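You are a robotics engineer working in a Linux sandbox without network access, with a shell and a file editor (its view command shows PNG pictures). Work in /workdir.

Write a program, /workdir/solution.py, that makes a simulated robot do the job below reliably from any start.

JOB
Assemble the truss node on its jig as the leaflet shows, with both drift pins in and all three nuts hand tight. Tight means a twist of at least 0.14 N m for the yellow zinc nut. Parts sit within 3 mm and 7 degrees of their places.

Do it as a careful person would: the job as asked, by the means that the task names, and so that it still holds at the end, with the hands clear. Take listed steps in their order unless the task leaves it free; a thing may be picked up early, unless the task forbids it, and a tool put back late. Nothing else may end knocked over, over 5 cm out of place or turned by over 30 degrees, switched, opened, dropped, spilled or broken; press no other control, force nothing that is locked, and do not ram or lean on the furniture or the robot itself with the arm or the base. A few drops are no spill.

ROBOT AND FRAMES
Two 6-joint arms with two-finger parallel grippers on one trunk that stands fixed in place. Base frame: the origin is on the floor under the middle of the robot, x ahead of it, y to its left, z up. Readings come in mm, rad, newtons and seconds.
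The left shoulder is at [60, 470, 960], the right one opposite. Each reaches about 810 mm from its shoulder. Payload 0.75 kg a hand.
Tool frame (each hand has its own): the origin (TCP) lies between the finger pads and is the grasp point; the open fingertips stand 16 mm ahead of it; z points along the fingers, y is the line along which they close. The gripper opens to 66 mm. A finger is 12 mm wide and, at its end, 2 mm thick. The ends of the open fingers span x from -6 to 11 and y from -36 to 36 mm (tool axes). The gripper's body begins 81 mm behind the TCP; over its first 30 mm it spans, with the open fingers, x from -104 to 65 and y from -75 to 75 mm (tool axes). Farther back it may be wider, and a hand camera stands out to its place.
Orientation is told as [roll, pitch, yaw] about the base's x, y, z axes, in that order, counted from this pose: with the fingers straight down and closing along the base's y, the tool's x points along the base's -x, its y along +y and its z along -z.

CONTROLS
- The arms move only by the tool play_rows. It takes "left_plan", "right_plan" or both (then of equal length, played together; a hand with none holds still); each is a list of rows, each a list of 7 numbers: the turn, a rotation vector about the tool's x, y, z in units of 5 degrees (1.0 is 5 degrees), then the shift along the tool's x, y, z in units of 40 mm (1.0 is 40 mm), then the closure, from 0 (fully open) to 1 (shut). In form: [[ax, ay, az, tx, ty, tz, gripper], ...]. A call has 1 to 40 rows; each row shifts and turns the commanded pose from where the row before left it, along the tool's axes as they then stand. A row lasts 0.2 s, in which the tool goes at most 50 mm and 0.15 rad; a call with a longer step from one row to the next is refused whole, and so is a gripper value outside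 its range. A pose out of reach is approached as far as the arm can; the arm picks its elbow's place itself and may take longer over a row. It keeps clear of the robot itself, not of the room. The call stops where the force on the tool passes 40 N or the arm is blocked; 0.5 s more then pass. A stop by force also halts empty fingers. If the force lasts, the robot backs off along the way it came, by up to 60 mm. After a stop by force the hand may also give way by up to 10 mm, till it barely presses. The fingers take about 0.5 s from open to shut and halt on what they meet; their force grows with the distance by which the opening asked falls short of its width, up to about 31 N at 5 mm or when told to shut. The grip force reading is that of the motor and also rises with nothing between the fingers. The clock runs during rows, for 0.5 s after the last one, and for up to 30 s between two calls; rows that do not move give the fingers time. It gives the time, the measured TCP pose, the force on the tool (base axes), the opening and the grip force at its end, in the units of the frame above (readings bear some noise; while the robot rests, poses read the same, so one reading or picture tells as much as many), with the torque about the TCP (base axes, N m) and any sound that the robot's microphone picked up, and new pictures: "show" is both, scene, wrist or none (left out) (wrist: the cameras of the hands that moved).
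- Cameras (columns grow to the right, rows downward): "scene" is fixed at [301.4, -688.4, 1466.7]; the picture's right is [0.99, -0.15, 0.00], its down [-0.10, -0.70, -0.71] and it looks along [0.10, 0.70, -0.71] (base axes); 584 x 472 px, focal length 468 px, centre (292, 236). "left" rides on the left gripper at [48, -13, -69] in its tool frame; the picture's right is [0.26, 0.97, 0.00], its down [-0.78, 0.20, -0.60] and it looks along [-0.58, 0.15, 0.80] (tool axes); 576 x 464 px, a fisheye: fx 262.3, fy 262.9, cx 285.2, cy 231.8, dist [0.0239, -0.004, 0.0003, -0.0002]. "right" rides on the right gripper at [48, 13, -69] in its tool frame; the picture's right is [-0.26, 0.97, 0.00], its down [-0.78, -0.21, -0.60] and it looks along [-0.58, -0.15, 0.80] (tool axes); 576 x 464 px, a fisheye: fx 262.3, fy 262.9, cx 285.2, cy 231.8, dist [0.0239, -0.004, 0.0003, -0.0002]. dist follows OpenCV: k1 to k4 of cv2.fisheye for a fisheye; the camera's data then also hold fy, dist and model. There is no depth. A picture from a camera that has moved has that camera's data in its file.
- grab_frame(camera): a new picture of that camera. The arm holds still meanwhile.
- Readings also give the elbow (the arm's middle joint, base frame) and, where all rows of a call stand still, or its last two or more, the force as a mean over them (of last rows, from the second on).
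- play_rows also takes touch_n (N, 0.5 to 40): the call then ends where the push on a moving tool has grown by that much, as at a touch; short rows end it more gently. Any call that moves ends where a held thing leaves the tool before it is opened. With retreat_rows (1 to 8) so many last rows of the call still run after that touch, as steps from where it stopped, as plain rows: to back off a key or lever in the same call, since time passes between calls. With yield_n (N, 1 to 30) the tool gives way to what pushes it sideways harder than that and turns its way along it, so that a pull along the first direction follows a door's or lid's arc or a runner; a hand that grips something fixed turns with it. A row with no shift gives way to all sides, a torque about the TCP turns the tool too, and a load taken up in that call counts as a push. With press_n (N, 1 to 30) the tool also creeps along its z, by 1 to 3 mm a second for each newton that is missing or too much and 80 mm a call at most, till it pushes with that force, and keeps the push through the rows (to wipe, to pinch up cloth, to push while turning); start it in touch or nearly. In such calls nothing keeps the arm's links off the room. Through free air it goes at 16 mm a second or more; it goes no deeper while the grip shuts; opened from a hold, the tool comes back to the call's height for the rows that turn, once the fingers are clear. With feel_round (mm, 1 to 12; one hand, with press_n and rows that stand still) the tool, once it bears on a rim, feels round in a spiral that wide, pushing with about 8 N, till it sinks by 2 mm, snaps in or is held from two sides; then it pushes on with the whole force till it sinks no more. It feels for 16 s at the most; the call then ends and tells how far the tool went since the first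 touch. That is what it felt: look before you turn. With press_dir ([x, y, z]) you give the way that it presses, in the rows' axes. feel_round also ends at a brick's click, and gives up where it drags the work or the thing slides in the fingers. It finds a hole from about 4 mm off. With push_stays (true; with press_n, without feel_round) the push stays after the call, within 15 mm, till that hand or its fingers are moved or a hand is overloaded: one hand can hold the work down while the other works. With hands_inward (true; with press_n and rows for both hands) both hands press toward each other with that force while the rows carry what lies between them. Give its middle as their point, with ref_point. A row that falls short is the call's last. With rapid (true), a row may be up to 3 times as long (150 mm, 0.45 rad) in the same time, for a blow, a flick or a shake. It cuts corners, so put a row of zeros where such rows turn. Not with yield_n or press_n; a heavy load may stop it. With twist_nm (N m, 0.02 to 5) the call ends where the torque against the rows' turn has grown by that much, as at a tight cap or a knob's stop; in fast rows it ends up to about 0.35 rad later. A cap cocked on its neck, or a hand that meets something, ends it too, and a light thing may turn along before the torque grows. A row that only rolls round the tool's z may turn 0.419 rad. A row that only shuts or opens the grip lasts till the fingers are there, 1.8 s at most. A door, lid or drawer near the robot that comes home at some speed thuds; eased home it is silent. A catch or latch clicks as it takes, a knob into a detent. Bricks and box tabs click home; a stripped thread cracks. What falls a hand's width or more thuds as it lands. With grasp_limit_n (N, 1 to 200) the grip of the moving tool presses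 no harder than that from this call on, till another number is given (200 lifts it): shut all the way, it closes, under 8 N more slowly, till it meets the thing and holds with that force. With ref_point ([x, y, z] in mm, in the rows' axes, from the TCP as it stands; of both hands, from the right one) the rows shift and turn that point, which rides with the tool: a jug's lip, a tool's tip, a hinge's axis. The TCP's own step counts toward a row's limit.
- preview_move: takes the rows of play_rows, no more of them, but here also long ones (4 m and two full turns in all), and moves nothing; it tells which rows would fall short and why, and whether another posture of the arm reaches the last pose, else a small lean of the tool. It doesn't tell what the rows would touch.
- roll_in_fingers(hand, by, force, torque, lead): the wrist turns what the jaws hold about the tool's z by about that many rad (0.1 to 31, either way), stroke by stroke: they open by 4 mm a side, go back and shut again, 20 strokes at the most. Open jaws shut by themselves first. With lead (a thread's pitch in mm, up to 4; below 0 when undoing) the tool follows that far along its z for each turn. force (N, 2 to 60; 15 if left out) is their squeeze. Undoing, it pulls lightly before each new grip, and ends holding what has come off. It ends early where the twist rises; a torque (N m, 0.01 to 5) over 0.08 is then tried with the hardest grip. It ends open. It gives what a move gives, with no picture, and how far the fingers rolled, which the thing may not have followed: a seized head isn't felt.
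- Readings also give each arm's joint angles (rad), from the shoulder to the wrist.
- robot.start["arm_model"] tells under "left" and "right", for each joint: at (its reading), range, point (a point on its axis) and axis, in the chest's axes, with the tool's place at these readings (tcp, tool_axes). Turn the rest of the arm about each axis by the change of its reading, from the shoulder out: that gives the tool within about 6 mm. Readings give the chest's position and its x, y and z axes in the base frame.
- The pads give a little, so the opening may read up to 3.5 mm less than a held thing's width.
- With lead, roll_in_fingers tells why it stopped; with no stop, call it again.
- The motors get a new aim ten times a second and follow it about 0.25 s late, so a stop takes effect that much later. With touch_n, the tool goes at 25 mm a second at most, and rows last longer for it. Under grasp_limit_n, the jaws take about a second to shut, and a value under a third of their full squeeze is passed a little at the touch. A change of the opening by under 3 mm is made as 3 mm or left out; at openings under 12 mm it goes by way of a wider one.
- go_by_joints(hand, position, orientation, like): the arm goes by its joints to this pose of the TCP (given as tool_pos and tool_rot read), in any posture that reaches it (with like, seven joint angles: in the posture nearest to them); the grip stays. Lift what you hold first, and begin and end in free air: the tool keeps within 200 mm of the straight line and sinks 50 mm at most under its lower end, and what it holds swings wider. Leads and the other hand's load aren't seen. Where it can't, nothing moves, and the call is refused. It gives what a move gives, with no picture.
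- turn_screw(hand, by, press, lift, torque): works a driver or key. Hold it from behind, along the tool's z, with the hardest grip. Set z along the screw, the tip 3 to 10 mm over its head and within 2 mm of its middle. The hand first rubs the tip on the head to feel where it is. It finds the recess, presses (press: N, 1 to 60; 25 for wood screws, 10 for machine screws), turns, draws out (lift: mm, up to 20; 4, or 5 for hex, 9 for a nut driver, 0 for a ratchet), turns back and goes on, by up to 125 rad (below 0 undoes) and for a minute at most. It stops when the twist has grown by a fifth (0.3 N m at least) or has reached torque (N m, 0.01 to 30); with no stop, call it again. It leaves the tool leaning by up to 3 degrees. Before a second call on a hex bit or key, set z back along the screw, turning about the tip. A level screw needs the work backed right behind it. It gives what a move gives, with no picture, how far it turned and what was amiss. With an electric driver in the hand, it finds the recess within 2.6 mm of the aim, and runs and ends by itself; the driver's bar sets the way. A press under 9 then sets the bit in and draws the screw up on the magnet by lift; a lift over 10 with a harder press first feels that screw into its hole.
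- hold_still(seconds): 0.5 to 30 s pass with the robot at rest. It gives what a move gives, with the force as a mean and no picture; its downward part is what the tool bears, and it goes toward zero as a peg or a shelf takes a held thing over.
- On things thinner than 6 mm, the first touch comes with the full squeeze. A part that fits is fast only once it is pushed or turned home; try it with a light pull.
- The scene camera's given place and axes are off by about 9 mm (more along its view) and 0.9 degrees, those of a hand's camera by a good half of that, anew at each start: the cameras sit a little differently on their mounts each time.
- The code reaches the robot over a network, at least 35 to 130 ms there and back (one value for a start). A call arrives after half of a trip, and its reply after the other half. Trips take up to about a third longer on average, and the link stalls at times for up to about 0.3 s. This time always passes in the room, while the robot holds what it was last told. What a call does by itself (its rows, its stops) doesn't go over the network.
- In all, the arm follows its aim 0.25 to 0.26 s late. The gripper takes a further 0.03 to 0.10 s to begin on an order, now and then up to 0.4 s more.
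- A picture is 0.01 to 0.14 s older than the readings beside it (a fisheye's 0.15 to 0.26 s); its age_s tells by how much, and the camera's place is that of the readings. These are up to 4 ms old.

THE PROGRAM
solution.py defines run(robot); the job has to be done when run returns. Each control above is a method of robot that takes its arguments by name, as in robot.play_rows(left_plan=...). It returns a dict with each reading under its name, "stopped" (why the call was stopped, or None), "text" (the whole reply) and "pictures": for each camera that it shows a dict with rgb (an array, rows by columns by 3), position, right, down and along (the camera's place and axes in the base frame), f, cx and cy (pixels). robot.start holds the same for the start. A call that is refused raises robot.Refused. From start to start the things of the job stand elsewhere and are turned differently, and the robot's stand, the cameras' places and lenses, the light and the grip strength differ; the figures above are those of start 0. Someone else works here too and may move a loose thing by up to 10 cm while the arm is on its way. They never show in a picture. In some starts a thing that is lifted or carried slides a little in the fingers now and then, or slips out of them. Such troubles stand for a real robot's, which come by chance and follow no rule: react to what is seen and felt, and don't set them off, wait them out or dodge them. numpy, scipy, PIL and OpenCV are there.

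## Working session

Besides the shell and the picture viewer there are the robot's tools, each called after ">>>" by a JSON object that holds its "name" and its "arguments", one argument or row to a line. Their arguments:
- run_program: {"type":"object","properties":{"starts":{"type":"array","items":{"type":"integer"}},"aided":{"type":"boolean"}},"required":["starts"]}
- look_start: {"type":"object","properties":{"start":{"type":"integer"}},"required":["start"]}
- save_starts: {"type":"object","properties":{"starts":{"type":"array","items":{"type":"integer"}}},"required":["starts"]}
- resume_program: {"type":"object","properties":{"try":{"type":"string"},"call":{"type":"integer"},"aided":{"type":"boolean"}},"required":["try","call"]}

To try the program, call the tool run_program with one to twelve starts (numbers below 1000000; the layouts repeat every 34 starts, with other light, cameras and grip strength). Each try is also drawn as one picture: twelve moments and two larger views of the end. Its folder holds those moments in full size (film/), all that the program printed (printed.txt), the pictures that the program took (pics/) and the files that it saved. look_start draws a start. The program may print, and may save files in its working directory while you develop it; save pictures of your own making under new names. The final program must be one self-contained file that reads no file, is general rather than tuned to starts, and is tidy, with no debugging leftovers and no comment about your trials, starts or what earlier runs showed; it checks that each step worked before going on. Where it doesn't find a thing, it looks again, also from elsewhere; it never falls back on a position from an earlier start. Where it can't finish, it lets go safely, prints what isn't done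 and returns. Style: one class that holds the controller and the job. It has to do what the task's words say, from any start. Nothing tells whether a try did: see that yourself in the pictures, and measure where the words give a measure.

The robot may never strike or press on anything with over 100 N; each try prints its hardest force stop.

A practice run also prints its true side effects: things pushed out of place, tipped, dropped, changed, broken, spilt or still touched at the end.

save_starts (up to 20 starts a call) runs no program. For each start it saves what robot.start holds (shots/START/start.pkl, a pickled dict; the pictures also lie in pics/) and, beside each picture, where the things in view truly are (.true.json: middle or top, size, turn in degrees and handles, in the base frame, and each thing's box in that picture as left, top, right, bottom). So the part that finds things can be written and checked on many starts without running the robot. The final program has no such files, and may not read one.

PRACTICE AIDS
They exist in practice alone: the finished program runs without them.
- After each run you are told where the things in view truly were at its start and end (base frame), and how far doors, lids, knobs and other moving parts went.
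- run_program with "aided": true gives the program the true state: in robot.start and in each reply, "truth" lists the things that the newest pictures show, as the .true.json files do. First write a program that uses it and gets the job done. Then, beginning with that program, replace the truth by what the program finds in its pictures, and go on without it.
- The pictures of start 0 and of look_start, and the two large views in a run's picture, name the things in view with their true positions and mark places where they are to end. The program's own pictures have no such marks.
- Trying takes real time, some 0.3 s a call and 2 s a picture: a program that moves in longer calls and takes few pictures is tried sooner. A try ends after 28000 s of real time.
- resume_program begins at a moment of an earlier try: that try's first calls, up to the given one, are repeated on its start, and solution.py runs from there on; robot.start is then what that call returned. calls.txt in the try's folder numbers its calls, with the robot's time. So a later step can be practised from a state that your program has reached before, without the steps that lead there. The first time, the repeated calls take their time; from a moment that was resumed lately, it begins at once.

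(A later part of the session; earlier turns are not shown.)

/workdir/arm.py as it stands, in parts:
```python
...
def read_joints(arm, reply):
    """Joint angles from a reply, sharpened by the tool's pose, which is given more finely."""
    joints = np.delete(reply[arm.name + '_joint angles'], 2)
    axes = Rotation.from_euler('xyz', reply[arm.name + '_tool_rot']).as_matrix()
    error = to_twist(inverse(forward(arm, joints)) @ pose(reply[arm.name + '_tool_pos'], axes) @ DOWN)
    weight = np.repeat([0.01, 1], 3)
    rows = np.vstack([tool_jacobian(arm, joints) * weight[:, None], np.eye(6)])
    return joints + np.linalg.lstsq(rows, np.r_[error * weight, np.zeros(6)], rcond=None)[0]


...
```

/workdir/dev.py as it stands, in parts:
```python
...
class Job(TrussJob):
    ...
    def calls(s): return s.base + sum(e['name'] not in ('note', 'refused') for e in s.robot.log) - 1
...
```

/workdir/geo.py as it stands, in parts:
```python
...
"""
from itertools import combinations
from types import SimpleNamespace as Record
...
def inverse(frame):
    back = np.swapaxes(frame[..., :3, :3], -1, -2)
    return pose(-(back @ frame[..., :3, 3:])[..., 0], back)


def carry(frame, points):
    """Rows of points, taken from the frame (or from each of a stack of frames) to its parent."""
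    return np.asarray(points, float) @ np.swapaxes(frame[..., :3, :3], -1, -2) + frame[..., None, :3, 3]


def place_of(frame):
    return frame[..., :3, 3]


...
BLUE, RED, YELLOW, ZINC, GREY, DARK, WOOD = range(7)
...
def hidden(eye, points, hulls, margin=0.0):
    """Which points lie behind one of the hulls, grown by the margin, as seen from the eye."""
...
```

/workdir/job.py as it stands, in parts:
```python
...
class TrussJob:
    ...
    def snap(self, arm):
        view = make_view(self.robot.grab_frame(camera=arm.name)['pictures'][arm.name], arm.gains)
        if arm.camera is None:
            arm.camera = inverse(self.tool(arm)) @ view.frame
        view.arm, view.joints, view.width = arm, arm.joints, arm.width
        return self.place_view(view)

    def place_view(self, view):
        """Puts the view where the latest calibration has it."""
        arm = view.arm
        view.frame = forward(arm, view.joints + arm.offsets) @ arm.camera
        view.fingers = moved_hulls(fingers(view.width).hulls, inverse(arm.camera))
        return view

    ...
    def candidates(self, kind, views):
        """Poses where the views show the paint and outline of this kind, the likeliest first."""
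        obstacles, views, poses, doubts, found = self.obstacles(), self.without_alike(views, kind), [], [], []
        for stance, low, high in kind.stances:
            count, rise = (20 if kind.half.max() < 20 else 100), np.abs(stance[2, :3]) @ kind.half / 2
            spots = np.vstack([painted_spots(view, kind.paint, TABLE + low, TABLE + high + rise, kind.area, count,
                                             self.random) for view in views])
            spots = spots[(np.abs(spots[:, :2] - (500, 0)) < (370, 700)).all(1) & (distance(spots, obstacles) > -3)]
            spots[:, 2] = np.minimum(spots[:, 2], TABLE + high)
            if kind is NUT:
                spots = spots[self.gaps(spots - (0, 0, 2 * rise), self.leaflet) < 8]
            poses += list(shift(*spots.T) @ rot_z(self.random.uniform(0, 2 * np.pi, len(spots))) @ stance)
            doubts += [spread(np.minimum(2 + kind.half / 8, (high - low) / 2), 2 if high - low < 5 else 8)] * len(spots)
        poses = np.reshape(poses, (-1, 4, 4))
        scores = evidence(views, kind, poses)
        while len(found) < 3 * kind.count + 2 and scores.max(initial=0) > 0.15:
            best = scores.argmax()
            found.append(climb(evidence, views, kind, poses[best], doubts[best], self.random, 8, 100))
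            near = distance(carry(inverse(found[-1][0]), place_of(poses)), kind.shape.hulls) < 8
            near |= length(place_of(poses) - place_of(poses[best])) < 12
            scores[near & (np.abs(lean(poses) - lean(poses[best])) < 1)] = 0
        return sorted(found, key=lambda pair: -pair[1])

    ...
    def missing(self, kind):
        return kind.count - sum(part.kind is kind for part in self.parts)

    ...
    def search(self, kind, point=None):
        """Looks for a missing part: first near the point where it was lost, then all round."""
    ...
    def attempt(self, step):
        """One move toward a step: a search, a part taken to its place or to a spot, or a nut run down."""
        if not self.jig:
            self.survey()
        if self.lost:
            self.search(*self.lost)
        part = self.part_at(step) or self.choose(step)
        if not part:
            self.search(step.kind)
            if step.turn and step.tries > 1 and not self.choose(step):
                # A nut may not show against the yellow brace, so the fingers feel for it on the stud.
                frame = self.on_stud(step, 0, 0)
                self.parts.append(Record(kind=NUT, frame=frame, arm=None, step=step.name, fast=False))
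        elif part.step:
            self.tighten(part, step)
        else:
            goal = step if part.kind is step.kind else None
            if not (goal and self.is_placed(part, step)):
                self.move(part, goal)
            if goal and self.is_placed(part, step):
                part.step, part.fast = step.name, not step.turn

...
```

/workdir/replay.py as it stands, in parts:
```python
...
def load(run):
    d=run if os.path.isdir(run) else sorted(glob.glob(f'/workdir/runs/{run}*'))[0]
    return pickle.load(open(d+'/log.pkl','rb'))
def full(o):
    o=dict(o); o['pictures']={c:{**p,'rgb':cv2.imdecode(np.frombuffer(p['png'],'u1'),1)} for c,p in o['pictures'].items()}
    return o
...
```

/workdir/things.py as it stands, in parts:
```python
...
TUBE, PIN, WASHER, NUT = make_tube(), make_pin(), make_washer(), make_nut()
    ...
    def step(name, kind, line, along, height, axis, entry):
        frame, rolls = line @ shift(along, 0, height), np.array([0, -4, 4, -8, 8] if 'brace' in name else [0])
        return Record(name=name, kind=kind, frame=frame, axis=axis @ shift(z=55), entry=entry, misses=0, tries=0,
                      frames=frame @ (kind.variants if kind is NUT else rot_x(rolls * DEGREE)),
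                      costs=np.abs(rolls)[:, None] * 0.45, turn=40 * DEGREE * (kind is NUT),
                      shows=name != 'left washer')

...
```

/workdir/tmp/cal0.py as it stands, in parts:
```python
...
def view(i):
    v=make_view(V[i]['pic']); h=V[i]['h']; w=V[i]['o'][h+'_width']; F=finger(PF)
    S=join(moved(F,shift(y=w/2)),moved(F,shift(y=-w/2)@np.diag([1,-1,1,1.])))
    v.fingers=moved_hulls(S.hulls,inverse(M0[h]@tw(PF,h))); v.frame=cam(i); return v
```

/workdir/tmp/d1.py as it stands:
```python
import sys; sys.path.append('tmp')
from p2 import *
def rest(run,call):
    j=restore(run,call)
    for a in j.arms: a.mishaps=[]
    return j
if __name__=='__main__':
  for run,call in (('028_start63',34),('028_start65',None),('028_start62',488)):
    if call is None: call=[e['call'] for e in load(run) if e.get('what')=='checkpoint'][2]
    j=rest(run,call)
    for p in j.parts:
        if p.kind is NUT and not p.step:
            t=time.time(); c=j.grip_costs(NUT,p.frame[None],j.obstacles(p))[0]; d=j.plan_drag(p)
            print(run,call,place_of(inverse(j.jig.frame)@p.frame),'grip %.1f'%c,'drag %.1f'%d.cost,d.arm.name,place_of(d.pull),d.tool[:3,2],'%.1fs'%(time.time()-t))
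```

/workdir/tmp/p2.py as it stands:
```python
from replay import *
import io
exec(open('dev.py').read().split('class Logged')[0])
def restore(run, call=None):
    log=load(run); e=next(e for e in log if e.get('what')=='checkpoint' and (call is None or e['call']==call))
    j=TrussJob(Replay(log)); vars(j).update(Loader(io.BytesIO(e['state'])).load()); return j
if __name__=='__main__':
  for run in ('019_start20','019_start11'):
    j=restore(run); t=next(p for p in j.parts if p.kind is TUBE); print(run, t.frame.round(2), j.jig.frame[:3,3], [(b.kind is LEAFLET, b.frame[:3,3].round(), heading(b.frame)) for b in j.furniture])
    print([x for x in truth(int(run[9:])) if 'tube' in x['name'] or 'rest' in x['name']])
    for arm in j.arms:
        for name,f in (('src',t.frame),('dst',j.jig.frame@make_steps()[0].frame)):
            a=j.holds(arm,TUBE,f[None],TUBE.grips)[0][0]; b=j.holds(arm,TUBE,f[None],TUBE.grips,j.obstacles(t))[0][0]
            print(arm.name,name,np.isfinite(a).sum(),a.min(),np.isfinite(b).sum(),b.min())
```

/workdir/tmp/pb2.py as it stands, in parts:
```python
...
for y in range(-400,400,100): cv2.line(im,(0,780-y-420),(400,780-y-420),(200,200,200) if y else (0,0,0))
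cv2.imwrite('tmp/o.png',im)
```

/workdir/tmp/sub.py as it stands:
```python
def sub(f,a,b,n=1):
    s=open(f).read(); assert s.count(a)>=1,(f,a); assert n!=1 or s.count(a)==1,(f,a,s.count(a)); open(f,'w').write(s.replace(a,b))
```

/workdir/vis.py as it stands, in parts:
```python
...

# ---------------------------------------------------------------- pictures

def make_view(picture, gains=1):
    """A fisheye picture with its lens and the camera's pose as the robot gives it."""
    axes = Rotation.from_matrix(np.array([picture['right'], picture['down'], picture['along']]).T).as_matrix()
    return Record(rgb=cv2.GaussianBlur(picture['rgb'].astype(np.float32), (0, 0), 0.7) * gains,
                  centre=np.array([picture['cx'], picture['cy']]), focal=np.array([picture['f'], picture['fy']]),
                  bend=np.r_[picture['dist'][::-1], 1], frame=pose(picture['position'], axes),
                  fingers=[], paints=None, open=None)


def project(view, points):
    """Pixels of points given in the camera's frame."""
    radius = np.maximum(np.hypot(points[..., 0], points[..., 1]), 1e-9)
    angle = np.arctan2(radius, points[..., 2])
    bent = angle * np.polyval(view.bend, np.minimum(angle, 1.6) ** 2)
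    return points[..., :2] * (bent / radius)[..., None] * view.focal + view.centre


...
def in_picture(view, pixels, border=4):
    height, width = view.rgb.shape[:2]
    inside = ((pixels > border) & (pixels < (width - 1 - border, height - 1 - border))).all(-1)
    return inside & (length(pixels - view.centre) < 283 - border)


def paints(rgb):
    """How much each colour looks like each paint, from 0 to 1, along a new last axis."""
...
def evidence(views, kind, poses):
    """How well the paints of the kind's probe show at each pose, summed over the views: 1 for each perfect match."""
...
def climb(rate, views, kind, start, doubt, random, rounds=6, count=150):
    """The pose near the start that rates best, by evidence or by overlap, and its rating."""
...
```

>>> {"name": "run_program", "arguments": {
  "starts": [52,55,56,57,58,59,66,165,128,130,133,101]
}}

```text
start 52: the program ran to its end; ended at 1579 s after 642 calls; force stops 0; side effects: none; picture: runs/036_start52/film.png
truly, at the start (base frame, mm): long flat brace middle [366.0, 480.0, 765.0], turned -92.0 degrees; short flat brace middle [451.0, 478.0, 765.0], turned -92.0 degrees; tube strut middle [636.0, 305.0, 757.0], turned 171.0 degrees; drift pin middle [530.0, -180.0, 792.0], turned -82.0 degrees; drift pin middle [542.0, -259.0, 792.0], turned -82.0 degrees; large washer middle [444.0, -175.0, 759.0], turned -82.0 degrees; large washer middle [452.0, -232.0, 759.0], turned -82.0 degrees; large washer middle [461.0, -290.0, 759.0], turned -82.0 degrees; yellow zinc nut middle [394.0, -97.0, 745.0], turned -145.0 degrees; yellow zinc nut middle [690.0, -220.0, 745.0], turned 102.0 degrees; yellow zinc nut middle [304.0, -79.0, 745.0], turned 153.0 degrees; fixings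 holder middle [455.0, -232.0, 760.0], turned -82.0 degrees
truly, at the end (base frame, mm): long flat brace middle [473.0, 243.0, 780.0], turned -135.0 degrees; short flat brace middle [463.0, 27.0, 780.0], turned 135.0 degrees; tube strut middle [494.0, 131.0, 780.0], turned -90.0 degrees; drift pin middle [519.0, 289.0, 794.0], turned -62.0 degrees; drift pin middle [499.0, -8.0, 795.0], turned -60.0 degrees; large washer middle [435.0, 129.0, 785.0], turned -92.0 degrees; large washer middle [428.0, 197.0, 785.0], turned -67.0 degrees; large washer middle [428.0, 63.0, 785.0], turned -101.0 degrees; yellow zinc nut middle [427.0, 197.0, 792.0], turned -107.0 degrees; yellow zinc nut middle [427.0, 63.0, 792.0], turned 175.0 degrees; yellow zinc nut middle [435.0, 130.0, 792.0], turned -170.0 degrees; brace rest middle [451.0, 478.0, 750.0], turned -92.0 degrees; fixings holder middle [455.0, -231.0, 760.0], turned -82.0 degrees
the fingers missed the drift pin
twist 0.47
twist 0.5
twist 0.5
The truss node is assembled.

start 55: the program ran to its end; ended at 1352 s after 596 calls; force stops 0; side effects: none; picture: runs/036_start55/film.png
truly, at the start (base frame, mm): long flat brace middle [415.0, 357.0, 765.0], turned -81.0 degrees; short flat brace middle [499.0, 370.0, 765.0], turned -81.0 degrees; tube strut middle [666.0, 468.0, 759.0], turned 120.0 degrees; drift pin middle [579.0, -213.0, 792.0], turned -80.0 degrees; drift pin middle [593.0, -292.0, 792.0], turned -80.0 degrees; large washer middle [492.0, -211.0, 759.0], turned -80.0 degrees; large washer middle [503.0, -268.0, 759.0], turned -80.0 degrees; large washer middle [513.0, -325.0, 759.0], turned -80.0 degrees; yellow zinc nut middle [394.0, -402.0, 745.0], turned -106.0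 degrees; yellow zinc nut middle [288.0, -108.0, 745.0], turned 50.0 degrees; yellow zinc nut middle [443.0, -271.0, 755.0], turned 62.0 degrees; fixings holder middle [505.0, -268.0, 760.0], turned -80.0 degrees; brace rest middle [499.0, 370.0, 750.0], turned -81.0 degrees
truly, at the end (base frame, mm): long flat brace middle [473.0, 143.0, 780.0], turned 45.0 degrees; short flat brace middle [463.0, -73.0, 780.0], turned -45.0 degrees; tube strut middle [496.0, 29.0, 780.0], turned -90.0 degrees; drift pin middle [519.0, 189.0, 794.0], turned -160.0 degrees; drift pin middle [498.0, -108.0, 795.0], turned -51.0 degrees; large washer middle [435.0, 31.0, 785.0], turned -112.0 degrees; large washer middle [427.0, 98.0, 785.0], turned -98.0 degrees; large washer middle [428.0, -37.0, 785.0], turned -114.0 degrees; yellow zinc nut middle [427.0, -37.0, 792.0], turned 37.0 degrees; yellow zinc nut middle [435.0, 30.0, 792.0], turned 72.0 degrees; yellow zinc nut middle [427.0, 97.0, 792.0], turned 169.0 degrees; brace rest middle [499.0, 370.0, 750.0], turned -81.0 degrees; fixings holder middle [505.0, -268.0, 760.0], turned -80.0 degrees
twist 0.38
twist 0.39
twist 0.39
The truss node is assembled.

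start 56: the program ran to its end; ended at 1591 s after 700 calls; force stops 0; side effects: none; picture: runs/036_start56/film.png
truly, at the start (base frame, mm): long flat brace middle [534.0, 371.0, 765.0], turned -88.0 degrees; short flat brace middle [619.0, 373.0, 765.0], turned -88.0 degrees; tube strut middle [713.0, 459.0, 765.0], turned -24.0 degrees; drift pin middle [573.0, -268.0, 792.0], turned -74.0 degrees; drift pin middle [596.0, -345.0, 792.0], turned -74.0 degrees; large washer middle [486.0, -275.0, 759.0], turned -74.0 degrees; large washer middle [503.0, -331.0, 759.0], turned -74.0 degrees; large washer middle [519.0, -386.0, 759.0], turned -74.0 degrees; yellow zinc nut middle [575.0, -144.0, 757.0], turned 166.0 degrees; yellow zinc nut middle [726.0, -386.0, 745.0], turned 150.0 degrees; yellow zinc nut middle [346.0, -159.0, 745.0], turned -148.0 degrees; truss node leaflet middle [761.0, 30.0, 873.0], turned -90.0 degrees; brace rest middle [619.0, 373.0, 750.0], turned -88.0 degrees
truly, at the end (base frame, mm): long flat brace middle [523.0, 142.0, 780.0], turned -135.0 degrees; short flat brace middle [513.0, -73.0, 780.0], turned -45.0 degrees; tube strut middle [546.0, 29.0, 780.0], turned -90.0 degrees; drift pin middle [569.0, 189.0, 794.0], turned -76.0 degrees; drift pin middle [548.0, -108.0, 795.0], turned -49.0 degrees; large washer middle [486.0, 30.0, 785.0], turned -113.0 degrees; large washer middle [478.0, 96.0, 785.0], turned -75.0 degrees; large washer middle [477.0, -37.0, 785.0], turned 20.0 degrees; yellow zinc nut middle [485.0, 30.0, 792.0], turned -71.0 degrees; yellow zinc nut middle [477.0, -37.0, 792.0], turned -146.0 degrees; yellow zinc nut middle [477.0, 97.0, 792.0], turned -46.0 degrees; fixings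 holder middle [505.0, -330.0, 760.0], turned -74.0 degrees; brace rest middle [619.0, 373.0, 750.0], turned -88.0 degrees
twist 0.43
twist 0.02
twist 0.5
twist 0.37
The truss node is assembled.

start 57: the program ran to its end; ended at 1291 s after 581 calls; force stops 0; side effects: none; picture: runs/036_start57/film.png
truly, at the start (base frame, mm): long flat brace middle [324.0, 335.0, 765.0], turned -73.0 degrees; short flat brace middle [405.0, 360.0, 765.0], turned -73.0 degrees; tube strut middle [548.0, 324.0, 765.0], turned -51.0 degrees; drift pin middle [557.0, -258.0, 792.0], turned -83.0 degrees; drift pin middle [567.0, -337.0, 792.0], turned -83.0 degrees; large washer middle [470.0, -251.0, 759.0], turned -83.0 degrees; large washer middle [477.0, -308.0, 759.0], turned -83.0 degrees; large washer middle [485.0, -366.0, 759.0], turned -83.0 degrees; yellow zinc nut middle [578.0, -125.0, 745.0], turned -104.0 degrees; yellow zinc nut middle [328.0, -355.0, 745.0], turned -33.0 degrees; yellow zinc nut middle [300.0, -273.0, 745.0], turned 29.0 degrees; brace rest middle [405.0, 360.0, 750.0], turned -73.0 degrees; fixings holder middle [480.0, -308.0, 760.0], turned -83.0 degrees; truss node leaflet middle [734.0, 12.0, 873.0], turned -94.0 degrees
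truly, at the end (base frame, mm): long flat brace middle [423.0, 143.0, 780.0], turned 45.0 degrees; short flat brace middle [412.0, -73.0, 780.0], turned -45.0 degrees; tube strut middle [445.0, 29.0, 780.0], turned -90.0 degrees; drift pin middle [470.0, 190.0, 795.0], turned 102.0 degrees; drift pin middle [448.0, -108.0, 794.0], turned -56.0 degrees; large washer middle [385.0, 31.0, 785.0], turned -101.0 degrees; large washer middle [378.0, 97.0, 785.0], turned 52.0 degrees; large washer middle [377.0, -36.0, 785.0], turned -98.0 degrees; yellow zinc nut middle [385.0, 30.0, 792.0], turned -70.0 degrees; yellow zinc nut middle [377.0, 97.0, 792.0], turned -66.0 degrees; yellow zinc nut middle [377.0, -37.0, 792.0], turned -34.0 degrees; brace rest middle [405.0, 360.0, 750.0], turned -73.0 degrees; fixings holder middle [480.0, -308.0, 760.0], turned -83.0 degrees
twist 0.05
twist 0.43
the fingers missed the nut
twist 0.49
twist 0.43
The truss node is assembled.

start 58: the program ran to its end; ended at 1275 s after 574 calls; force stops 0; side effects: none; picture: runs/036_start58/film.png
truly, at the start (base frame, mm): long flat brace middle [341.0, 346.0, 765.0], turned -77.0 degrees; short flat brace middle [424.0, 365.0, 765.0], turned -77.0 degrees; tube strut middle [566.0, 409.0, 757.0], turned 15.0 degrees; drift pin middle [633.0, -283.0, 792.0], turned -108.0 degrees; drift pin middle [608.0, -359.0, 792.0], turned -108.0 degrees; large washer middle [557.0, -240.0, 759.0], turned -108.0 degrees; large washer middle [540.0, -295.0, 759.0], turned -108.0 degrees; large washer middle [522.0, -350.0, 759.0], turned -108.0 degrees; yellow zinc nut middle [281.0, -226.0, 745.0], turned 96.0 degrees; yellow zinc nut middle [566.0, -141.0, 757.0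], turned -125.0 degrees; yellow zinc nut middle [282.0, -116.0, 745.0], turned 31.0 degrees; brace rest middle [424.0, 365.0, 750.0], turned -77.0 degrees; fixings holder middle [542.0, -296.0, 760.0], turned -108.0 degrees
truly, at the end (base frame, mm): long flat brace middle [474.0, 143.0, 780.0], turned 45.0 degrees; short flat brace middle [463.0, -73.0, 780.0], turned -45.0 degrees; tube strut middle [496.0, 29.0, 780.0], turned -90.0 degrees; drift pin middle [520.0, 188.0, 795.0], turned 139.0 degrees; drift pin middle [498.0, -108.0, 794.0], turned -67.0 degrees; large washer middle [436.0, 31.0, 785.0], turned -114.0 degrees; large washer middle [427.0, 98.0, 785.0], turned -95.0 degrees; large washer middle [428.0, -36.0, 785.0], turned -115.0 degrees; yellow zinc nut middle [427.0, -37.0, 792.0], turned 63.0 degrees; yellow zinc nut middle [435.0, 30.0, 792.0], turned -70.0 degrees; yellow zinc nut middle [427.0, 97.0, 792.0], turned 47.0 degrees; brace rest middle [424.0, 365.0, 750.0], turned -77.0 degrees; fixings holder middle [542.0, -296.0, 760.0], turned -108.0 degrees
the nut isn't where it was
twist 0.49
twist 0.39
twist 0.44
The truss node is assembled.

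start 59: the program ran to its end; ended at 1735 s after 745 calls; force stops 0; side effects: none; picture: runs/036_start59/film.png
truly, at the start (base frame, mm): long flat brace middle [488.0, 333.0, 765.0], turned -76.0 degrees; short flat brace middle [570.0, 353.0, 765.0], turned -76.0 degrees; tube strut middle [709.0, 392.0, 761.0], turned 67.0 degrees; drift pin middle [676.0, -298.0, 792.0], turned -118.0 degrees; drift pin middle [638.0, -369.0, 792.0], turned -118.0 degrees; large washer middle [609.0, -242.0, 759.0], turned -118.0 degrees; large washer middle [582.0, -293.0, 759.0], turned -118.0 degrees; large washer middle [555.0, -345.0, 759.0], turned -118.0 degrees; yellow zinc nut middle [462.0, -288.0, 755.0], turned 164.0 degrees; yellow zinc nut middle [562.0, 35.0, 757.0], turned -117.0 degrees; yellow zinc nut middle [339.0, -219.0, 745.0], turned -75.0 degrees; brace rest middle [570.0, 353.0, 750.0], turned -76.0 degrees
truly, at the end (base frame, mm): long flat brace middle [524.0, 143.0, 780.0], turned -135.0 degrees; short flat brace middle [513.0, -72.0, 780.0], turned 135.0 degrees; tube strut middle [545.0, 29.0, 780.0], turned -90.0 degrees; drift pin middle [571.0, 188.0, 795.0], turned -176.0 degrees; drift pin middle [550.0, -107.0, 795.0], turned -95.0 degrees; large washer middle [485.0, 31.0, 785.0], turned -99.0 degrees; large washer middle [478.0, 97.0, 785.0], turned -98.0 degrees; large washer middle [478.0, -37.0, 785.0], turned -115.0 degrees; yellow zinc nut middle [477.0, -37.0, 792.0], turned -137.0 degrees; yellow zinc nut middle [485.0, 30.0, 792.0], turned -50.0 degrees; yellow zinc nut middle [477.0, 97.0, 792.0], turned -25.0 degrees; brace rest middle [570.0, 353.0, 750.0], turned -76.0 degrees; fixings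 holder middle [584.0, -295.0, 760.0], turned -118.0 degrees
twist 0.18
twist 0.32
twist 0.39
twist 0.14
twist 0.34
The truss node is assembled.

start 66: the program ran to its end; ended at 1575 s after 773 calls; force stops 0; side effects: none; picture: runs/036_start66/film.png
truly, at the start (base frame, mm): long flat brace middle [385.0, 278.0, 765.0], turned -72.0 degrees; short flat brace middle [466.0, 305.0, 765.0], turned -72.0 degrees; tube strut middle [558.0, 360.0, 765.0], turned 36.0 degrees; drift pin middle [613.0, -377.0, 792.0], turned -97.0 degrees; drift pin middle [603.0, -457.0, 792.0], turned -97.0 degrees; large washer middle [531.0, -349.0, 759.0], turned -97.0 degrees; large washer middle [524.0, -407.0, 759.0], turned -97.0 degrees; large washer middle [517.0, -464.0, 759.0], turned -97.0 degrees; yellow zinc nut middle [357.0, -299.0, 745.0], turned -37.0 degrees; yellow zinc nut middle [333.0, -358.0, 745.0], turned 178.0 degrees; yellow zinc nut middle [375.0, -400.0, 745.0], turned 10.0 degrees; fixings holder middle [526.0, -407.0, 760.0], turned -97.0 degrees; brace rest middle [466.0, 305.0, 750.0], turned -72.0 degrees
truly, at the end (base frame, mm): long flat brace middle [524.0, 43.0, 780.0], turned -135.0 degrees; short flat brace middle [512.0, -172.0, 780.0], turned 135.0 degrees; tube strut middle [546.0, -69.0, 780.0], turned 90.0 degrees; drift pin middle [570.0, 91.0, 795.0], turned 31.0 degrees; drift pin middle [548.0, -208.0, 794.0], turned -61.0 degrees; large washer middle [486.0, -70.0, 785.0], turned -114.0 degrees; large washer middle [478.0, -2.0, 785.0], turned -112.0 degrees; large washer middle [477.0, -136.0, 785.0], turned -103.0 degrees; yellow zinc nut middle [485.0, -70.0, 792.0], turned -31.0 degrees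; yellow zinc nut middle [477.0, -137.0, 792.0], turned -156.0 degrees; yellow zinc nut middle [477.0, -3.0, 792.0], turned -31.0 degrees; brace rest middle [466.0, 305.0, 750.0], turned -72.0 degrees; fixings holder middle [526.0, -407.0, 760.0], turned -97.0 degrees
the left arm was stopped in row 7 (left hand): the held thing left the tool; the commanded pose is now the measured one
the left arm was stopped in row 7 (left hand): the held thing left the tool; the commanded pose is now the measured one
twist 0.04
twist 0.49
twist 0.24
twist 0.5
The truss node is assembled.

start 165: the program ran to its end; ended at 683 s after 397 calls; force stops 0; side effects: none; picture: runs/036_start165/film.png
truly, at the start (base frame, mm): long flat brace middle [470.0, 423.0, 765.0], turned -109.0 degrees; short flat brace middle [551.0, 395.0, 765.0], turned -109.0 degrees; tube strut middle [604.0, 227.0, 757.0], turned -142.0 degrees; drift pin middle [578.0, -235.0, 792.0], turned -90.0 degrees; drift pin middle [578.0, -315.0, 792.0], turned -90.0 degrees; large washer middle [493.0, -216.0, 759.0], turned -90.0 degrees; large washer middle [493.0, -274.0, 759.0], turned -90.0 degrees; large washer middle [493.0, -332.0, 759.0], turned -90.0 degrees; yellow zinc nut middle [584.0, 15.0, 757.0], turned 38.0 degrees; yellow zinc nut middle [657.0, -129.0, 745.0], turned -1.0 degrees; yellow zinc nut middle [447.0, -128.0, 757.0], turned 121.0 degrees; brace rest middle [551.0, 395.0, 750.0], turned -109.0 degrees
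truly, at the end (base frame, mm): long flat brace middle [470.0, 423.0, 765.0], turned -109.0 degrees; short flat brace middle [551.0, 395.0, 765.0], turned -109.0 degrees; tube strut middle [604.0, 227.0, 757.0], turned -142.0 degrees; drift pin middle [578.0, -235.0, 792.0], turned -90.0 degrees; drift pin middle [578.0, -315.0, 792.0], turned -90.0 degrees; large washer middle [493.0, -216.0, 759.0], turned -90.0 degrees; large washer middle [493.0, -274.0, 759.0], turned -90.0 degrees; large washer middle [493.0, -332.0, 759.0], turned -90.0 degrees; yellow zinc nut middle [594.0, 26.0, 750.0], turned 68.0 degrees; yellow zinc nut middle [657.0, -129.0, 745.0], turned -1.0 degrees; yellow zinc nut middle [447.0, -128.0, 757.0], turned 121.0 degrees; brace rest middle [551.0, 395.0, 750.0], turned -109.0 degrees; fixings holder middle [496.0, -274.0, 760.0], turned -90.0 degrees
dragged nut
dragged nut
dragged nut
dragged nut
dragged nut
dragged nut
dragged nut
dragged nut
dragged nut
dragged nut
dragged nut
dragged nut
dragged nut
dragged nut
dragged nut
dragged nut
dragged nut
dragged nut
dragged nut
dragged nut
dragged nut
dragged nut
dragged nut
dragged nut
dragged nut
Not done: tube strut, long brace, short brace, left drift pin, right drift pin, middle washer, left washer, right washer, middle nut, left nut, right nut

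start 128: the program ran to its end; ended at 1316 s after 589 calls; force stops 0; side effects: none; picture: runs/036_start128/film.png
truly, at the start (base frame, mm): long flat brace middle [356.0, 351.0, 765.0], turned -96.0 degrees; short flat brace middle [440.0, 342.0, 765.0], turned -96.0 degrees; tube strut middle [525.0, 387.0, 765.0], turned 176.0 degrees; drift pin middle [464.0, -284.0, 792.0], turned -81.0 degrees; drift pin middle [477.0, -363.0, 792.0], turned -81.0 degrees; large washer middle [377.0, -280.0, 759.0], turned -81.0 degrees; large washer middle [387.0, -337.0, 759.0], turned -81.0 degrees; large washer middle [396.0, -394.0, 759.0], turned -81.0 degrees; yellow zinc nut middle [570.0, -477.0, 745.0], turned 174.0 degrees; yellow zinc nut middle [517.0, -107.0, 757.0], turned 106.0 degrees; yellow zinc nut middle [672.0, -171.0, 745.0], turned 89.0 degrees; fixings holder middle [389.0, -337.0, 760.0], turned -81.0 degrees; brace rest middle [440.0, 342.0, 750.0], turned -96.0 degrees; truss node leaflet middle [749.0, 89.0, 873.0], turned -77.0 degrees
truly, at the end (base frame, mm): long flat brace middle [474.0, 93.0, 780.0], turned -135.0 degrees; short flat brace middle [463.0, -123.0, 780.0], turned 135.0 degrees; tube strut middle [496.0, -19.0, 780.0], turned -90.0 degrees; drift pin middle [520.0, 140.0, 795.0], turned 33.0 degrees; drift pin middle [498.0, -158.0, 795.0], turned -103.0 degrees; large washer middle [436.0, -19.0, 785.0], turned -99.0 degrees; large washer middle [428.0, 48.0, 785.0], turned -119.0 degrees; large washer middle [428.0, -87.0, 785.0], turned -113.0 degrees; yellow zinc nut middle [427.0, 47.0, 792.0], turned -91.0 degrees; yellow zinc nut middle [435.0, -20.0, 792.0], turned 93.0 degrees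; yellow zinc nut middle [427.0, -87.0, 792.0], turned -121.0 degrees; fixings holder middle [389.0, -337.0, 760.0], turned -81.0 degrees; brace rest middle [440.0, 342.0, 750.0], turned -96.0 degrees
twist 0.31
the nut isn't where it was
twist 0.36
twist 0.33
The truss node is assembled.

start 130: the program ran to its end; ended at 1352 s after 601 calls; force stops 0; side effects: none; picture: runs/036_start130/film.png
truly, at the start (base frame, mm): long flat brace middle [407.0, 247.0, 765.0], turned -90.0 degrees; short flat brace middle [492.0, 247.0, 765.0], turned -90.0 degrees; tube strut middle [513.0, 98.0, 757.0], turned 84.0 degrees; drift pin middle [618.0, -430.0, 792.0], turned -110.0 degrees; drift pin middle [591.0, -505.0, 792.0], turned -110.0 degrees; large washer middle [544.0, -385.0, 759.0], turned -110.0 degrees; large washer middle [524.0, -439.0, 759.0], turned -110.0 degrees; large washer middle [505.0, -494.0, 759.0], turned -110.0 degrees; yellow zinc nut middle [658.0, -172.0, 745.0], turned 51.0 degrees; yellow zinc nut middle [645.0, -287.0, 745.0], turned 14.0 degrees; yellow zinc nut middle [313.0, -206.0, 749.0], turned 74.0 degrees; brace rest middle [492.0, 247.0, 750.0], turned -90.0 degrees; fixings holder middle [527.0, -440.0, 760.0], turned -110.0 degrees
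truly, at the end (base frame, mm): long flat brace middle [474.0, -6.0, 780.0], turned -135.0 degrees; short flat brace middle [464.0, -223.0, 780.0], turned 135.0 degrees; tube strut middle [496.0, -119.0, 780.0], turned -90.0 degrees; drift pin middle [520.0, 40.0, 795.0], turned -28.0 degrees; drift pin middle [498.0, -258.0, 795.0], turned -69.0 degrees; large washer middle [435.0, -120.0, 785.0], turned -114.0 degrees; large washer middle [428.0, -52.0, 785.0], turned -112.0 degrees; large washer middle [427.0, -187.0, 785.0], turned -112.0 degrees; yellow zinc nut middle [427.0, -53.0, 792.0], turned 87.0 degrees; yellow zinc nut middle [435.0, -120.0, 792.0], turned 12.0 degrees; yellow zinc nut middle [427.0, -187.0, 792.0], turned -124.0 degrees; fixings holder middle [526.0, -440.0, 760.0], turned -110.0 degrees; brace rest middle [492.0, 247.0, 750.0], turned -90.0 degrees
the long brace didn't go on
twist 0.4
twist 0.4
no way was found to handle the nut
dragged nut
twist 0.43
The truss node is assembled.

start 133: the program ran to its end; ended at 2449 s after 1411 calls; force stops 0; side effects: none; picture: runs/036_start133/film.png
truly, at the start (base frame, mm): long flat brace middle [360.0, 355.0, 765.0], turned -88.0 degrees; short flat brace middle [445.0, 359.0, 765.0], turned -88.0 degrees; tube strut middle [555.0, 459.0, 765.0], turned 174.0 degrees; drift pin middle [665.0, -217.0, 792.0], turned -79.0 degrees; drift pin middle [680.0, -296.0, 792.0], turned -79.0 degrees; large washer middle [578.0, -215.0, 759.0], turned -79.0 degrees; large washer middle [589.0, -272.0, 759.0], turned -79.0 degrees; large washer middle [600.0, -329.0, 759.0], turned -79.0 degrees; yellow zinc nut middle [379.0, -224.0, 745.0], turned -164.0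 degrees; yellow zinc nut middle [524.0, 42.0, 757.0], turned -172.0 degrees; yellow zinc nut middle [555.0, -433.0, 745.0], turned -76.0 degrees; brace rest middle [445.0, 359.0, 750.0], turned -88.0 degrees; fixings holder middle [591.0, -272.0, 760.0], turned -79.0 degrees
truly, at the end (base frame, mm): long flat brace middle [524.0, 143.0, 780.0], turned -135.0 degrees; short flat brace middle [513.0, -73.0, 780.0], turned 136.0 degrees; tube strut middle [546.0, 30.0, 780.0], turned -91.0 degrees; drift pin middle [550.0, -107.0, 795.0], turned -75.0 degrees; drift pin middle [569.0, 189.0, 794.0], turned -102.0 degrees; large washer middle [485.0, 30.0, 785.0], turned -112.0 degrees; large washer middle [477.0, 97.0, 785.0], turned -61.0 degrees; large washer middle [477.0, -36.0, 785.0], turned -109.0 degrees; yellow zinc nut middle [485.0, 30.0, 792.0], turned -71.0 degrees; yellow zinc nut middle [477.0, 97.0, 792.0], turned 14.0 degrees; brace rest middle [445.0, 359.0, 750.0], turned -88.0 degrees; fixings holder middle [591.0, -272.0, 760.0], turned -79.0 degrees
the left arm was stopped in row 7 (left hand): the held thing left the tool; the commanded pose is now the measured one
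the drift pin isn't where it was
twist 0.43
twist 0.44
the fingers missed the right nut
the fingers missed the right nut
the fingers missed the right nut
the fingers missed the right nut
the fingers missed the right nut
the fingers missed the right nut
the fingers missed the right nut
the fingers missed the right nut
the fingers missed the right nut
the fingers missed the right nut
the fingers missed the right nut
the fingers missed the right nut
Not done: right nut

start 101: the program ran to its end; ended at 1369 s after 598 calls; force stops 1, the hardest at 47 N; side effects: none; picture: runs/036_start101/film.png
truly, at the start (base frame, mm): long flat brace middle [343.0, 387.0, 765.0], turned -76.0 degrees; short flat brace middle [425.0, 407.0, 765.0], turned -76.0 degrees; tube strut middle [579.0, 163.0, 757.0], turned -164.0 degrees; drift pin middle [466.0, -309.0, 792.0], turned -104.0 degrees; drift pin middle [447.0, -387.0, 792.0], turned -104.0 degrees; large washer middle [388.0, -272.0, 759.0], turned -104.0 degrees; large washer middle [374.0, -328.0, 759.0], turned -104.0 degrees; large washer middle [360.0, -384.0, 759.0], turned -104.0 degrees; yellow zinc nut middle [348.0, -141.0, 757.0], turned -47.0 degrees; yellow zinc nut middle [596.0, -66.0, 745.0], turned -125.0 degrees; yellow zinc nut middle [600.0, -207.0, 745.0], turned 38.0 degrees; fixings holder middle [376.0, -328.0, 760.0], turned -104.0 degrees; brace rest middle [425.0, 407.0, 750.0], turned -76.0 degrees
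truly, at the end (base frame, mm): long flat brace middle [423.0, 142.0, 780.0], turned -135.0 degrees; short flat brace middle [412.0, -71.0, 780.0], turned -45.0 degrees; tube strut middle [444.0, 29.0, 780.0], turned -90.0 degrees; drift pin middle [469.0, 189.0, 795.0], turned -146.0 degrees; drift pin middle [446.0, -106.0, 795.0], turned -34.0 degrees; large washer middle [385.0, 30.0, 785.0], turned -101.0 degrees; large washer middle [377.0, 98.0, 785.0], turned 112.0 degrees; large washer middle [377.0, -37.0, 785.0], turned -113.0 degrees; yellow zinc nut middle [385.0, 30.0, 792.0], turned 49.0 degrees; yellow zinc nut middle [377.0, 97.0, 792.0], turned -70.0 degrees; yellow zinc nut middle [377.0, -37.0, 792.0], turned 72.0 degrees; brace rest middle [425.0, 407.0, 750.0], turned -76.0 degrees; fixings holder middle [376.0, -328.0, 760.0], turned -104.0 degrees
twist 0.53
twist 0.44
twist 0.02
twist 0.52
The truss node is assembled.
```

```bash
cd /workdir; python show.py 036_start133 0 330 -q | grep -v "jig v\|held \|plan \|inspect" | sed 's/parts.*drift pin/parts ...(pin/; s/np.float32//g' | cut -c1-260 | head -24; python show.py 036_start165 0 120 -q | grep -v "jig v\|held \|==" | sed 's/parts.*(.nut/parts ...(nut/; s/np.float..//g' | cut -c1-200 | head -30
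```

```text
== tube strut call 0 index 0
   parts ...(pin', [605.0, -170.0, 749.0], (0.47)), ('nut', [561.0, -428.0, 745.0], (0.66)), ('nut', [383.0, -220.0, 745.0], (0.78))]
   parts ...(pin', [605.0, -170.0, 749.0], (0.47)), ('nut', [561.0, -428.0, 745.0], (0.66)), ('nut', [383.0, -221.0, 745.0], (0.78))]
   parts ...(pin', [605.0, -170.0, 749.0], (0.47)), ('nut', [561.0, -428.0, 745.0], (0.66)), ('nut', [383.0, -221.0, 745.0], (0.78))]
   enter {'ok': True, 'misses': 0}
== long brace call 87 index 87
   enter {'ok': True, 'misses': 0}
== short brace call 120 index 120
   mishap {}
== short brace call 139 index 139
   parts ...(pin', [605.0, -170.0, 749.0], (0.47)), ('nut', [561.0, -428.0, 745.0], (0.66)), ('nut', [383.0, -220.0, 745.0], (0.78)), ('short brace', [447.0, 365.0, 766.0], (0.98))]
   enter {'ok': True, 'misses': 0}
== left drift pin call 170 index 170
== left drift pin call 192 index 192
   enter {'ok': True, 'misses': 0}
== right drift pin call 221 index 221
   mishap {}
== right drift pin call 227 index 227
   parts ...(pin', [667.0, -211.0, 795.0], (0.99))]
   enter {'ok': True, 'misses': 0}
== middle washer call 260 index 260
   enter {'ok': True, 'misses': 0}
== left washer call 294 index 294
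== left washer call 314 index 314
   parts ...(nut', [588.0, 13.0, 757.0], (0.57))]
   drag {'kind': 'nut', 'arm': 'left', 'cost': (4.12), 'pull': array([10., 24.,  0.]), 'toolz': array([ 0.41, -0.41, -0.82]), 'took': 0.3}
   inspect nut v33 share 0.77 n 69 change [-0.72  1.19  1.07] at [587.18  14.46 757.84] onjig [223.35 -13.74  17.74] yaw 127.7 lean 0.1
   parts ...(nut', [597.0, 25.0, 751.0], (0.51))]
   drag {'kind': 'nut', 'arm': 'left', 'cost': (8.66), 'pull': array([24., 10.,  0.]), 'toolz': array([ 0.45, -0.45, -0.77]), 'took': 0.1}
   inspect nut v50 share 0.74 n 46 change [0.46 0.43 0.07] at [597.05  25.44 751.21] onjig [233.22  -2.78  11.11] yaw 130.5 lean 49.3
   parts ...(nut', [597.0, 24.0, 750.0], (0.6))]
   drag {'kind': 'nut', 'arm': 'left', 'cost': (9.51), 'pull': array([24., 10.,  0.]), 'toolz': array([ 0.45, -0.45, -0.77]), 'took': 0.1}
   inspect nut v65 share 0.75 n 66 change [-0.03  0.3  -0.74] at [596.92  24.32 749.3 ] onjig [233.09  -3.9    9.19] yaw -43.5 lean 51.1
   parts ...(nut', [597.0, 23.0, 749.0], (0.57))]
   drag {'kind': 'nut', 'arm': 'left', 'cost': (9.47), 'pull': array([24., 10.,  0.]), 'toolz': array([ 0.45, -0.45, -0.77]), 'took': 0.1}
   inspect nut v82 share 0.68 n 61 change [-0.34  1.08  1.18] at [596.96  24.38 750.23] onjig [233.14  -3.85  10.12] yaw -89.7 lean 47.2
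   parts ...(nut', [596.0, 25.0, 751.0], (0.59))]
   drag {'kind': 'nut', 'arm': 'left', 'cost': (9.02), 'pull': array([24., 10.,  0.]), 'toolz': array([ 0.45, -0.45, -0.77]), 'took': 0.1}
   inspect nut v95 share 0.83 n 49 change [ 0.6  -0.57 -1.76] at [596.65  24.12 749.72] onjig [232.83  -4.12   9.61] yaw -138.5 lean 50.8
   parts ...(nut', [597.0, 24.0, 750.0], (0.61))]
   drag {'kind': 'nut', 'arm': 'left', 'cost': (9.53), 'pull': array([24., 10.,  0.]), 'toolz': array([ 0.45, -0.45, -0.77]), 'took': 0.1}
   inspect nut v108 share 0.76 n 66 change [-0.12  0.33  0.01] at [596.93  24.03 749.55] onjig [233.12  -4.22   9.43] yaw 136.9 lean 49.9
   parts ...(nut', [597.0, 23.0, 750.0], (0.6))]
   drag {'kind': 'nut', 'arm': 'left', 'cost': (9.33), 'pull': array([24., 10.,  0.]), 'toolz': array([ 0.45, -0.45, -0.77]), 'took': 0.1}
```

View /workdir/runs/036_start133/film.png

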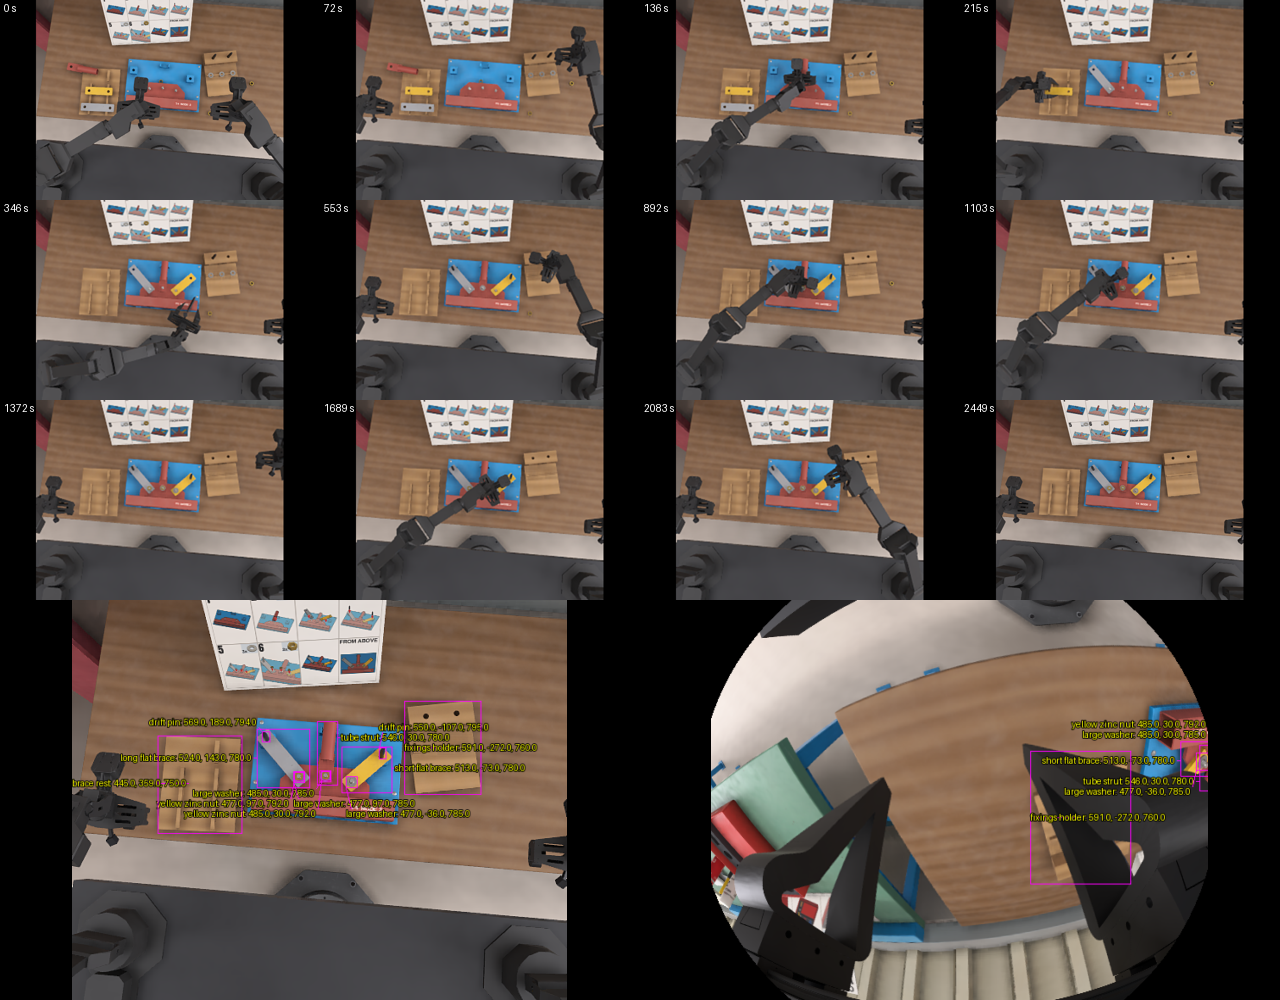

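```bash
cd /workdir && cat > tmp/n1.py <<'EOF'
import sys; sys.path.append('tmp')
from d1 import *
run=sys.argv[1]; at=np.array(eval(sys.argv[2]),float); n=int(sys.argv[3])
log=load(run); calls=[e for e in log if e['name']!='note']
j=rest(run,[e['call'] for e in log if e.get('what')=='checkpoint'][1])
ims=[]
for i,e in enumerate(calls[:n]):
    if e['name']=='grab_frame':
        arm=j.arms[e['k']['camera']=='right']; o=full(e['o']); v=make_view(o['pictures'][arm.name],arm.gains)
        prev=next(c for c in calls[i::-1] if arm.name+'_tool_pos' in c['o'])
        v.arm,v.joints,v.width=arm,read_joints(arm,prev['o']),66; j.place_view(v)
        p=project(v,carry(inverse(v.frame),[j.jig.frame[:3,:3]@at+j.jig.frame[:3,3]]))[0]
        if in_picture(v,p):
            im=cv2.getRectSubPix(np.clip(v.rgb,0,255).astype(np.uint8),(60,60),tuple(map(float,p)))
            z=cv2.getRectSubPix((paints(v.rgb)[...,ZINC]*255).astype(np.uint8),(60,60),tuple(map(float,p)))
            im=cv2.resize(np.vstack([im[...,::-1],np.dstack([z]*3)]),None,fx=2.5,fy=2.5,interpolation=cv2.INTER_NEAREST); cv2.putText(im,str(i),(3,15),0,0.5,(255,255,255),1); ims.append(im)
cv2.imwrite('tmp/o.png',np.hstack(ims))
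EOF
python tmp/n1.py 036_start133 "(114,12,17)" 62
```

```text
(no output)
```

View /workdir/tmp/o.png

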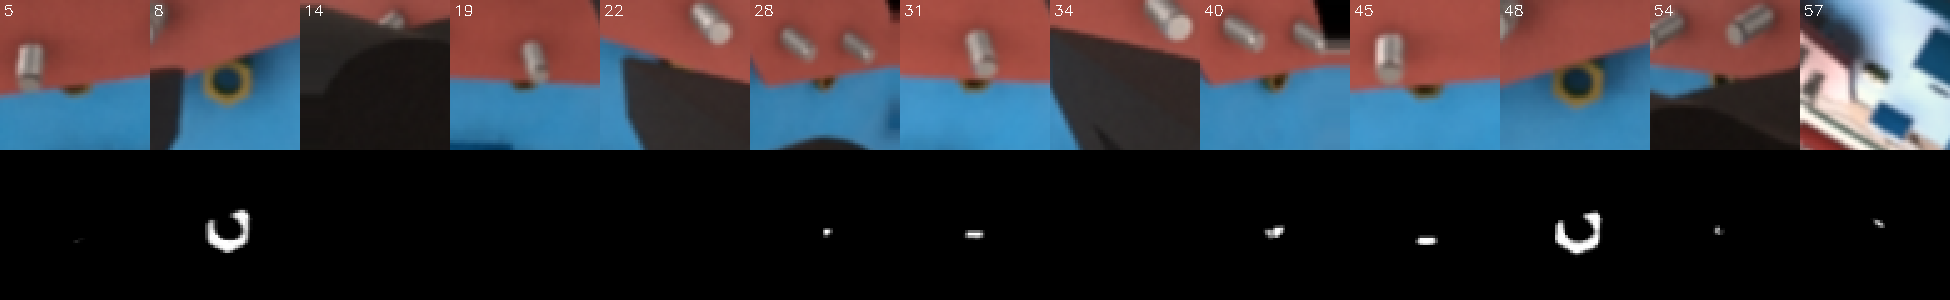

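```bash
cd /workdir && cat > tmp/e.py <<'EOF'
exec(open('tmp/sub.py').read())
sub('job.py', '''        scores = evidence(views, kind, poses)
        while''', '''        shown = np.array([~hidden(place_of(view.frame), place_of(poses), obstacles, -3) for view in views])
        scores = (shown * [evidence([view], kind, poses) for view in views]).sum(0)
        while''')
sub('job.py', '''            found.append(climb(evidence, views, kind, poses[best], doubts[best], self.random, 8, 100))
''', '''            clear = list(compress(views, shown[:, best]))
            found.append(climb(evidence, clear, kind, poses[best], doubts[best], self.random, 8, 100))
''')
sub('geo.py', 'from itertools import combinations', 'from itertools import combinations, compress')
sub('job.py', '''        if self.lost:
            self.search(*self.lost)
''', '''        if self.lost:
            self.search(*self.lost)
        if step.tries == 1 and self.missing(NUT):
            self.search(NUT, place_of(self.jig.frame @ step.frame))
''')
sub('job.py', '''        """One move toward a step: a search, a part taken to its place or to a spot, or a nut run down."""
''', '''        """One move toward a step: a search, a part taken to its place or to a spot, or a nut run down.

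        A nut that is still missing is looked for at the step's place before that is covered.
        """
''')
EOF
python tmp/e.py; cat tmp/s1.py; ls runs | tr '\n' ' ' | cut -c1-1500
```

```text
from replay import *
for st in map(int,sys.argv[1:]):
    j=TrussJob(Replay(load(f'runs/010_start{st}'))); t0=time.time(); j.run(); T=truth(st); j.robot=None
    def err(p):
        tt=np.array([t['centre'] for t in T if t['name']==NAMES[p.kind.name]]).reshape(-1,3); d=tt-place_of(p.frame)
        return '%.0f,%.0f,%.0f'%tuple(d[length(d).argmin()]) if len(d) and length(d).min()<25 else '(%d,%d,%d)'%tuple(place_of(p.frame))
    print('==',st,'%.0fs'%(time.time()-t0),len(j.furniture),'missing',[k.name for k in KINDS if j.missing(k)],' '.join('%s%.1f/%.2f/%.0f°[%s]'%(p.kind.name[0],p.score,p.share,lean(p.frame)/DEGREE,err(p)) for p in j.parts))
    for v in j.views: v.paints=None
    pickle.dump(j,open(f'tmp/j{st}.pkl','wb'))
002_start1 004_start0 005_start0 006_start0 007_start0 008_start0 008_start5 009_start27 010_start11 010_start14 010_start15 010_start16 010_start25 010_start26 010_start27 010_start28 010_start29 010_start31 010_start4 010_start7 011_start0 012_start0 013_start0 014_start0 015_start0 016_start0 017_start0 018_start0 019_start0 019_start11 019_start20 020_start0 021_start0 022_start0 023_start0 024_start0 025_start0 026_start0 026_start11 026_start15 026_start20 027_start0 027_start11 027_start15 027_start20 028_start41 028_start49 028_start54 028_start60 028_start61 028_start62 028_start63 028_start65 029_start0 029_start1 030_start62 031_start40 031_start42 031_start44 031_start48 031_start51 031_start53 031_start64 031_start67 031_start94 031_start95 031_start97 031_start99 032_start0 032_start1 033_start129 033_start131 033_start132 033_start35 033_start36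 033_start37 033_start38 033_start39 033_start43 033_start46 033_start47 033_start50 034_start131 035_start131 036_start101 036_start128 036_start130 036_start133 036_start165 036_start52 036_start55 036_start56 036_start57 036_start58 036_start59 036_start66 
```

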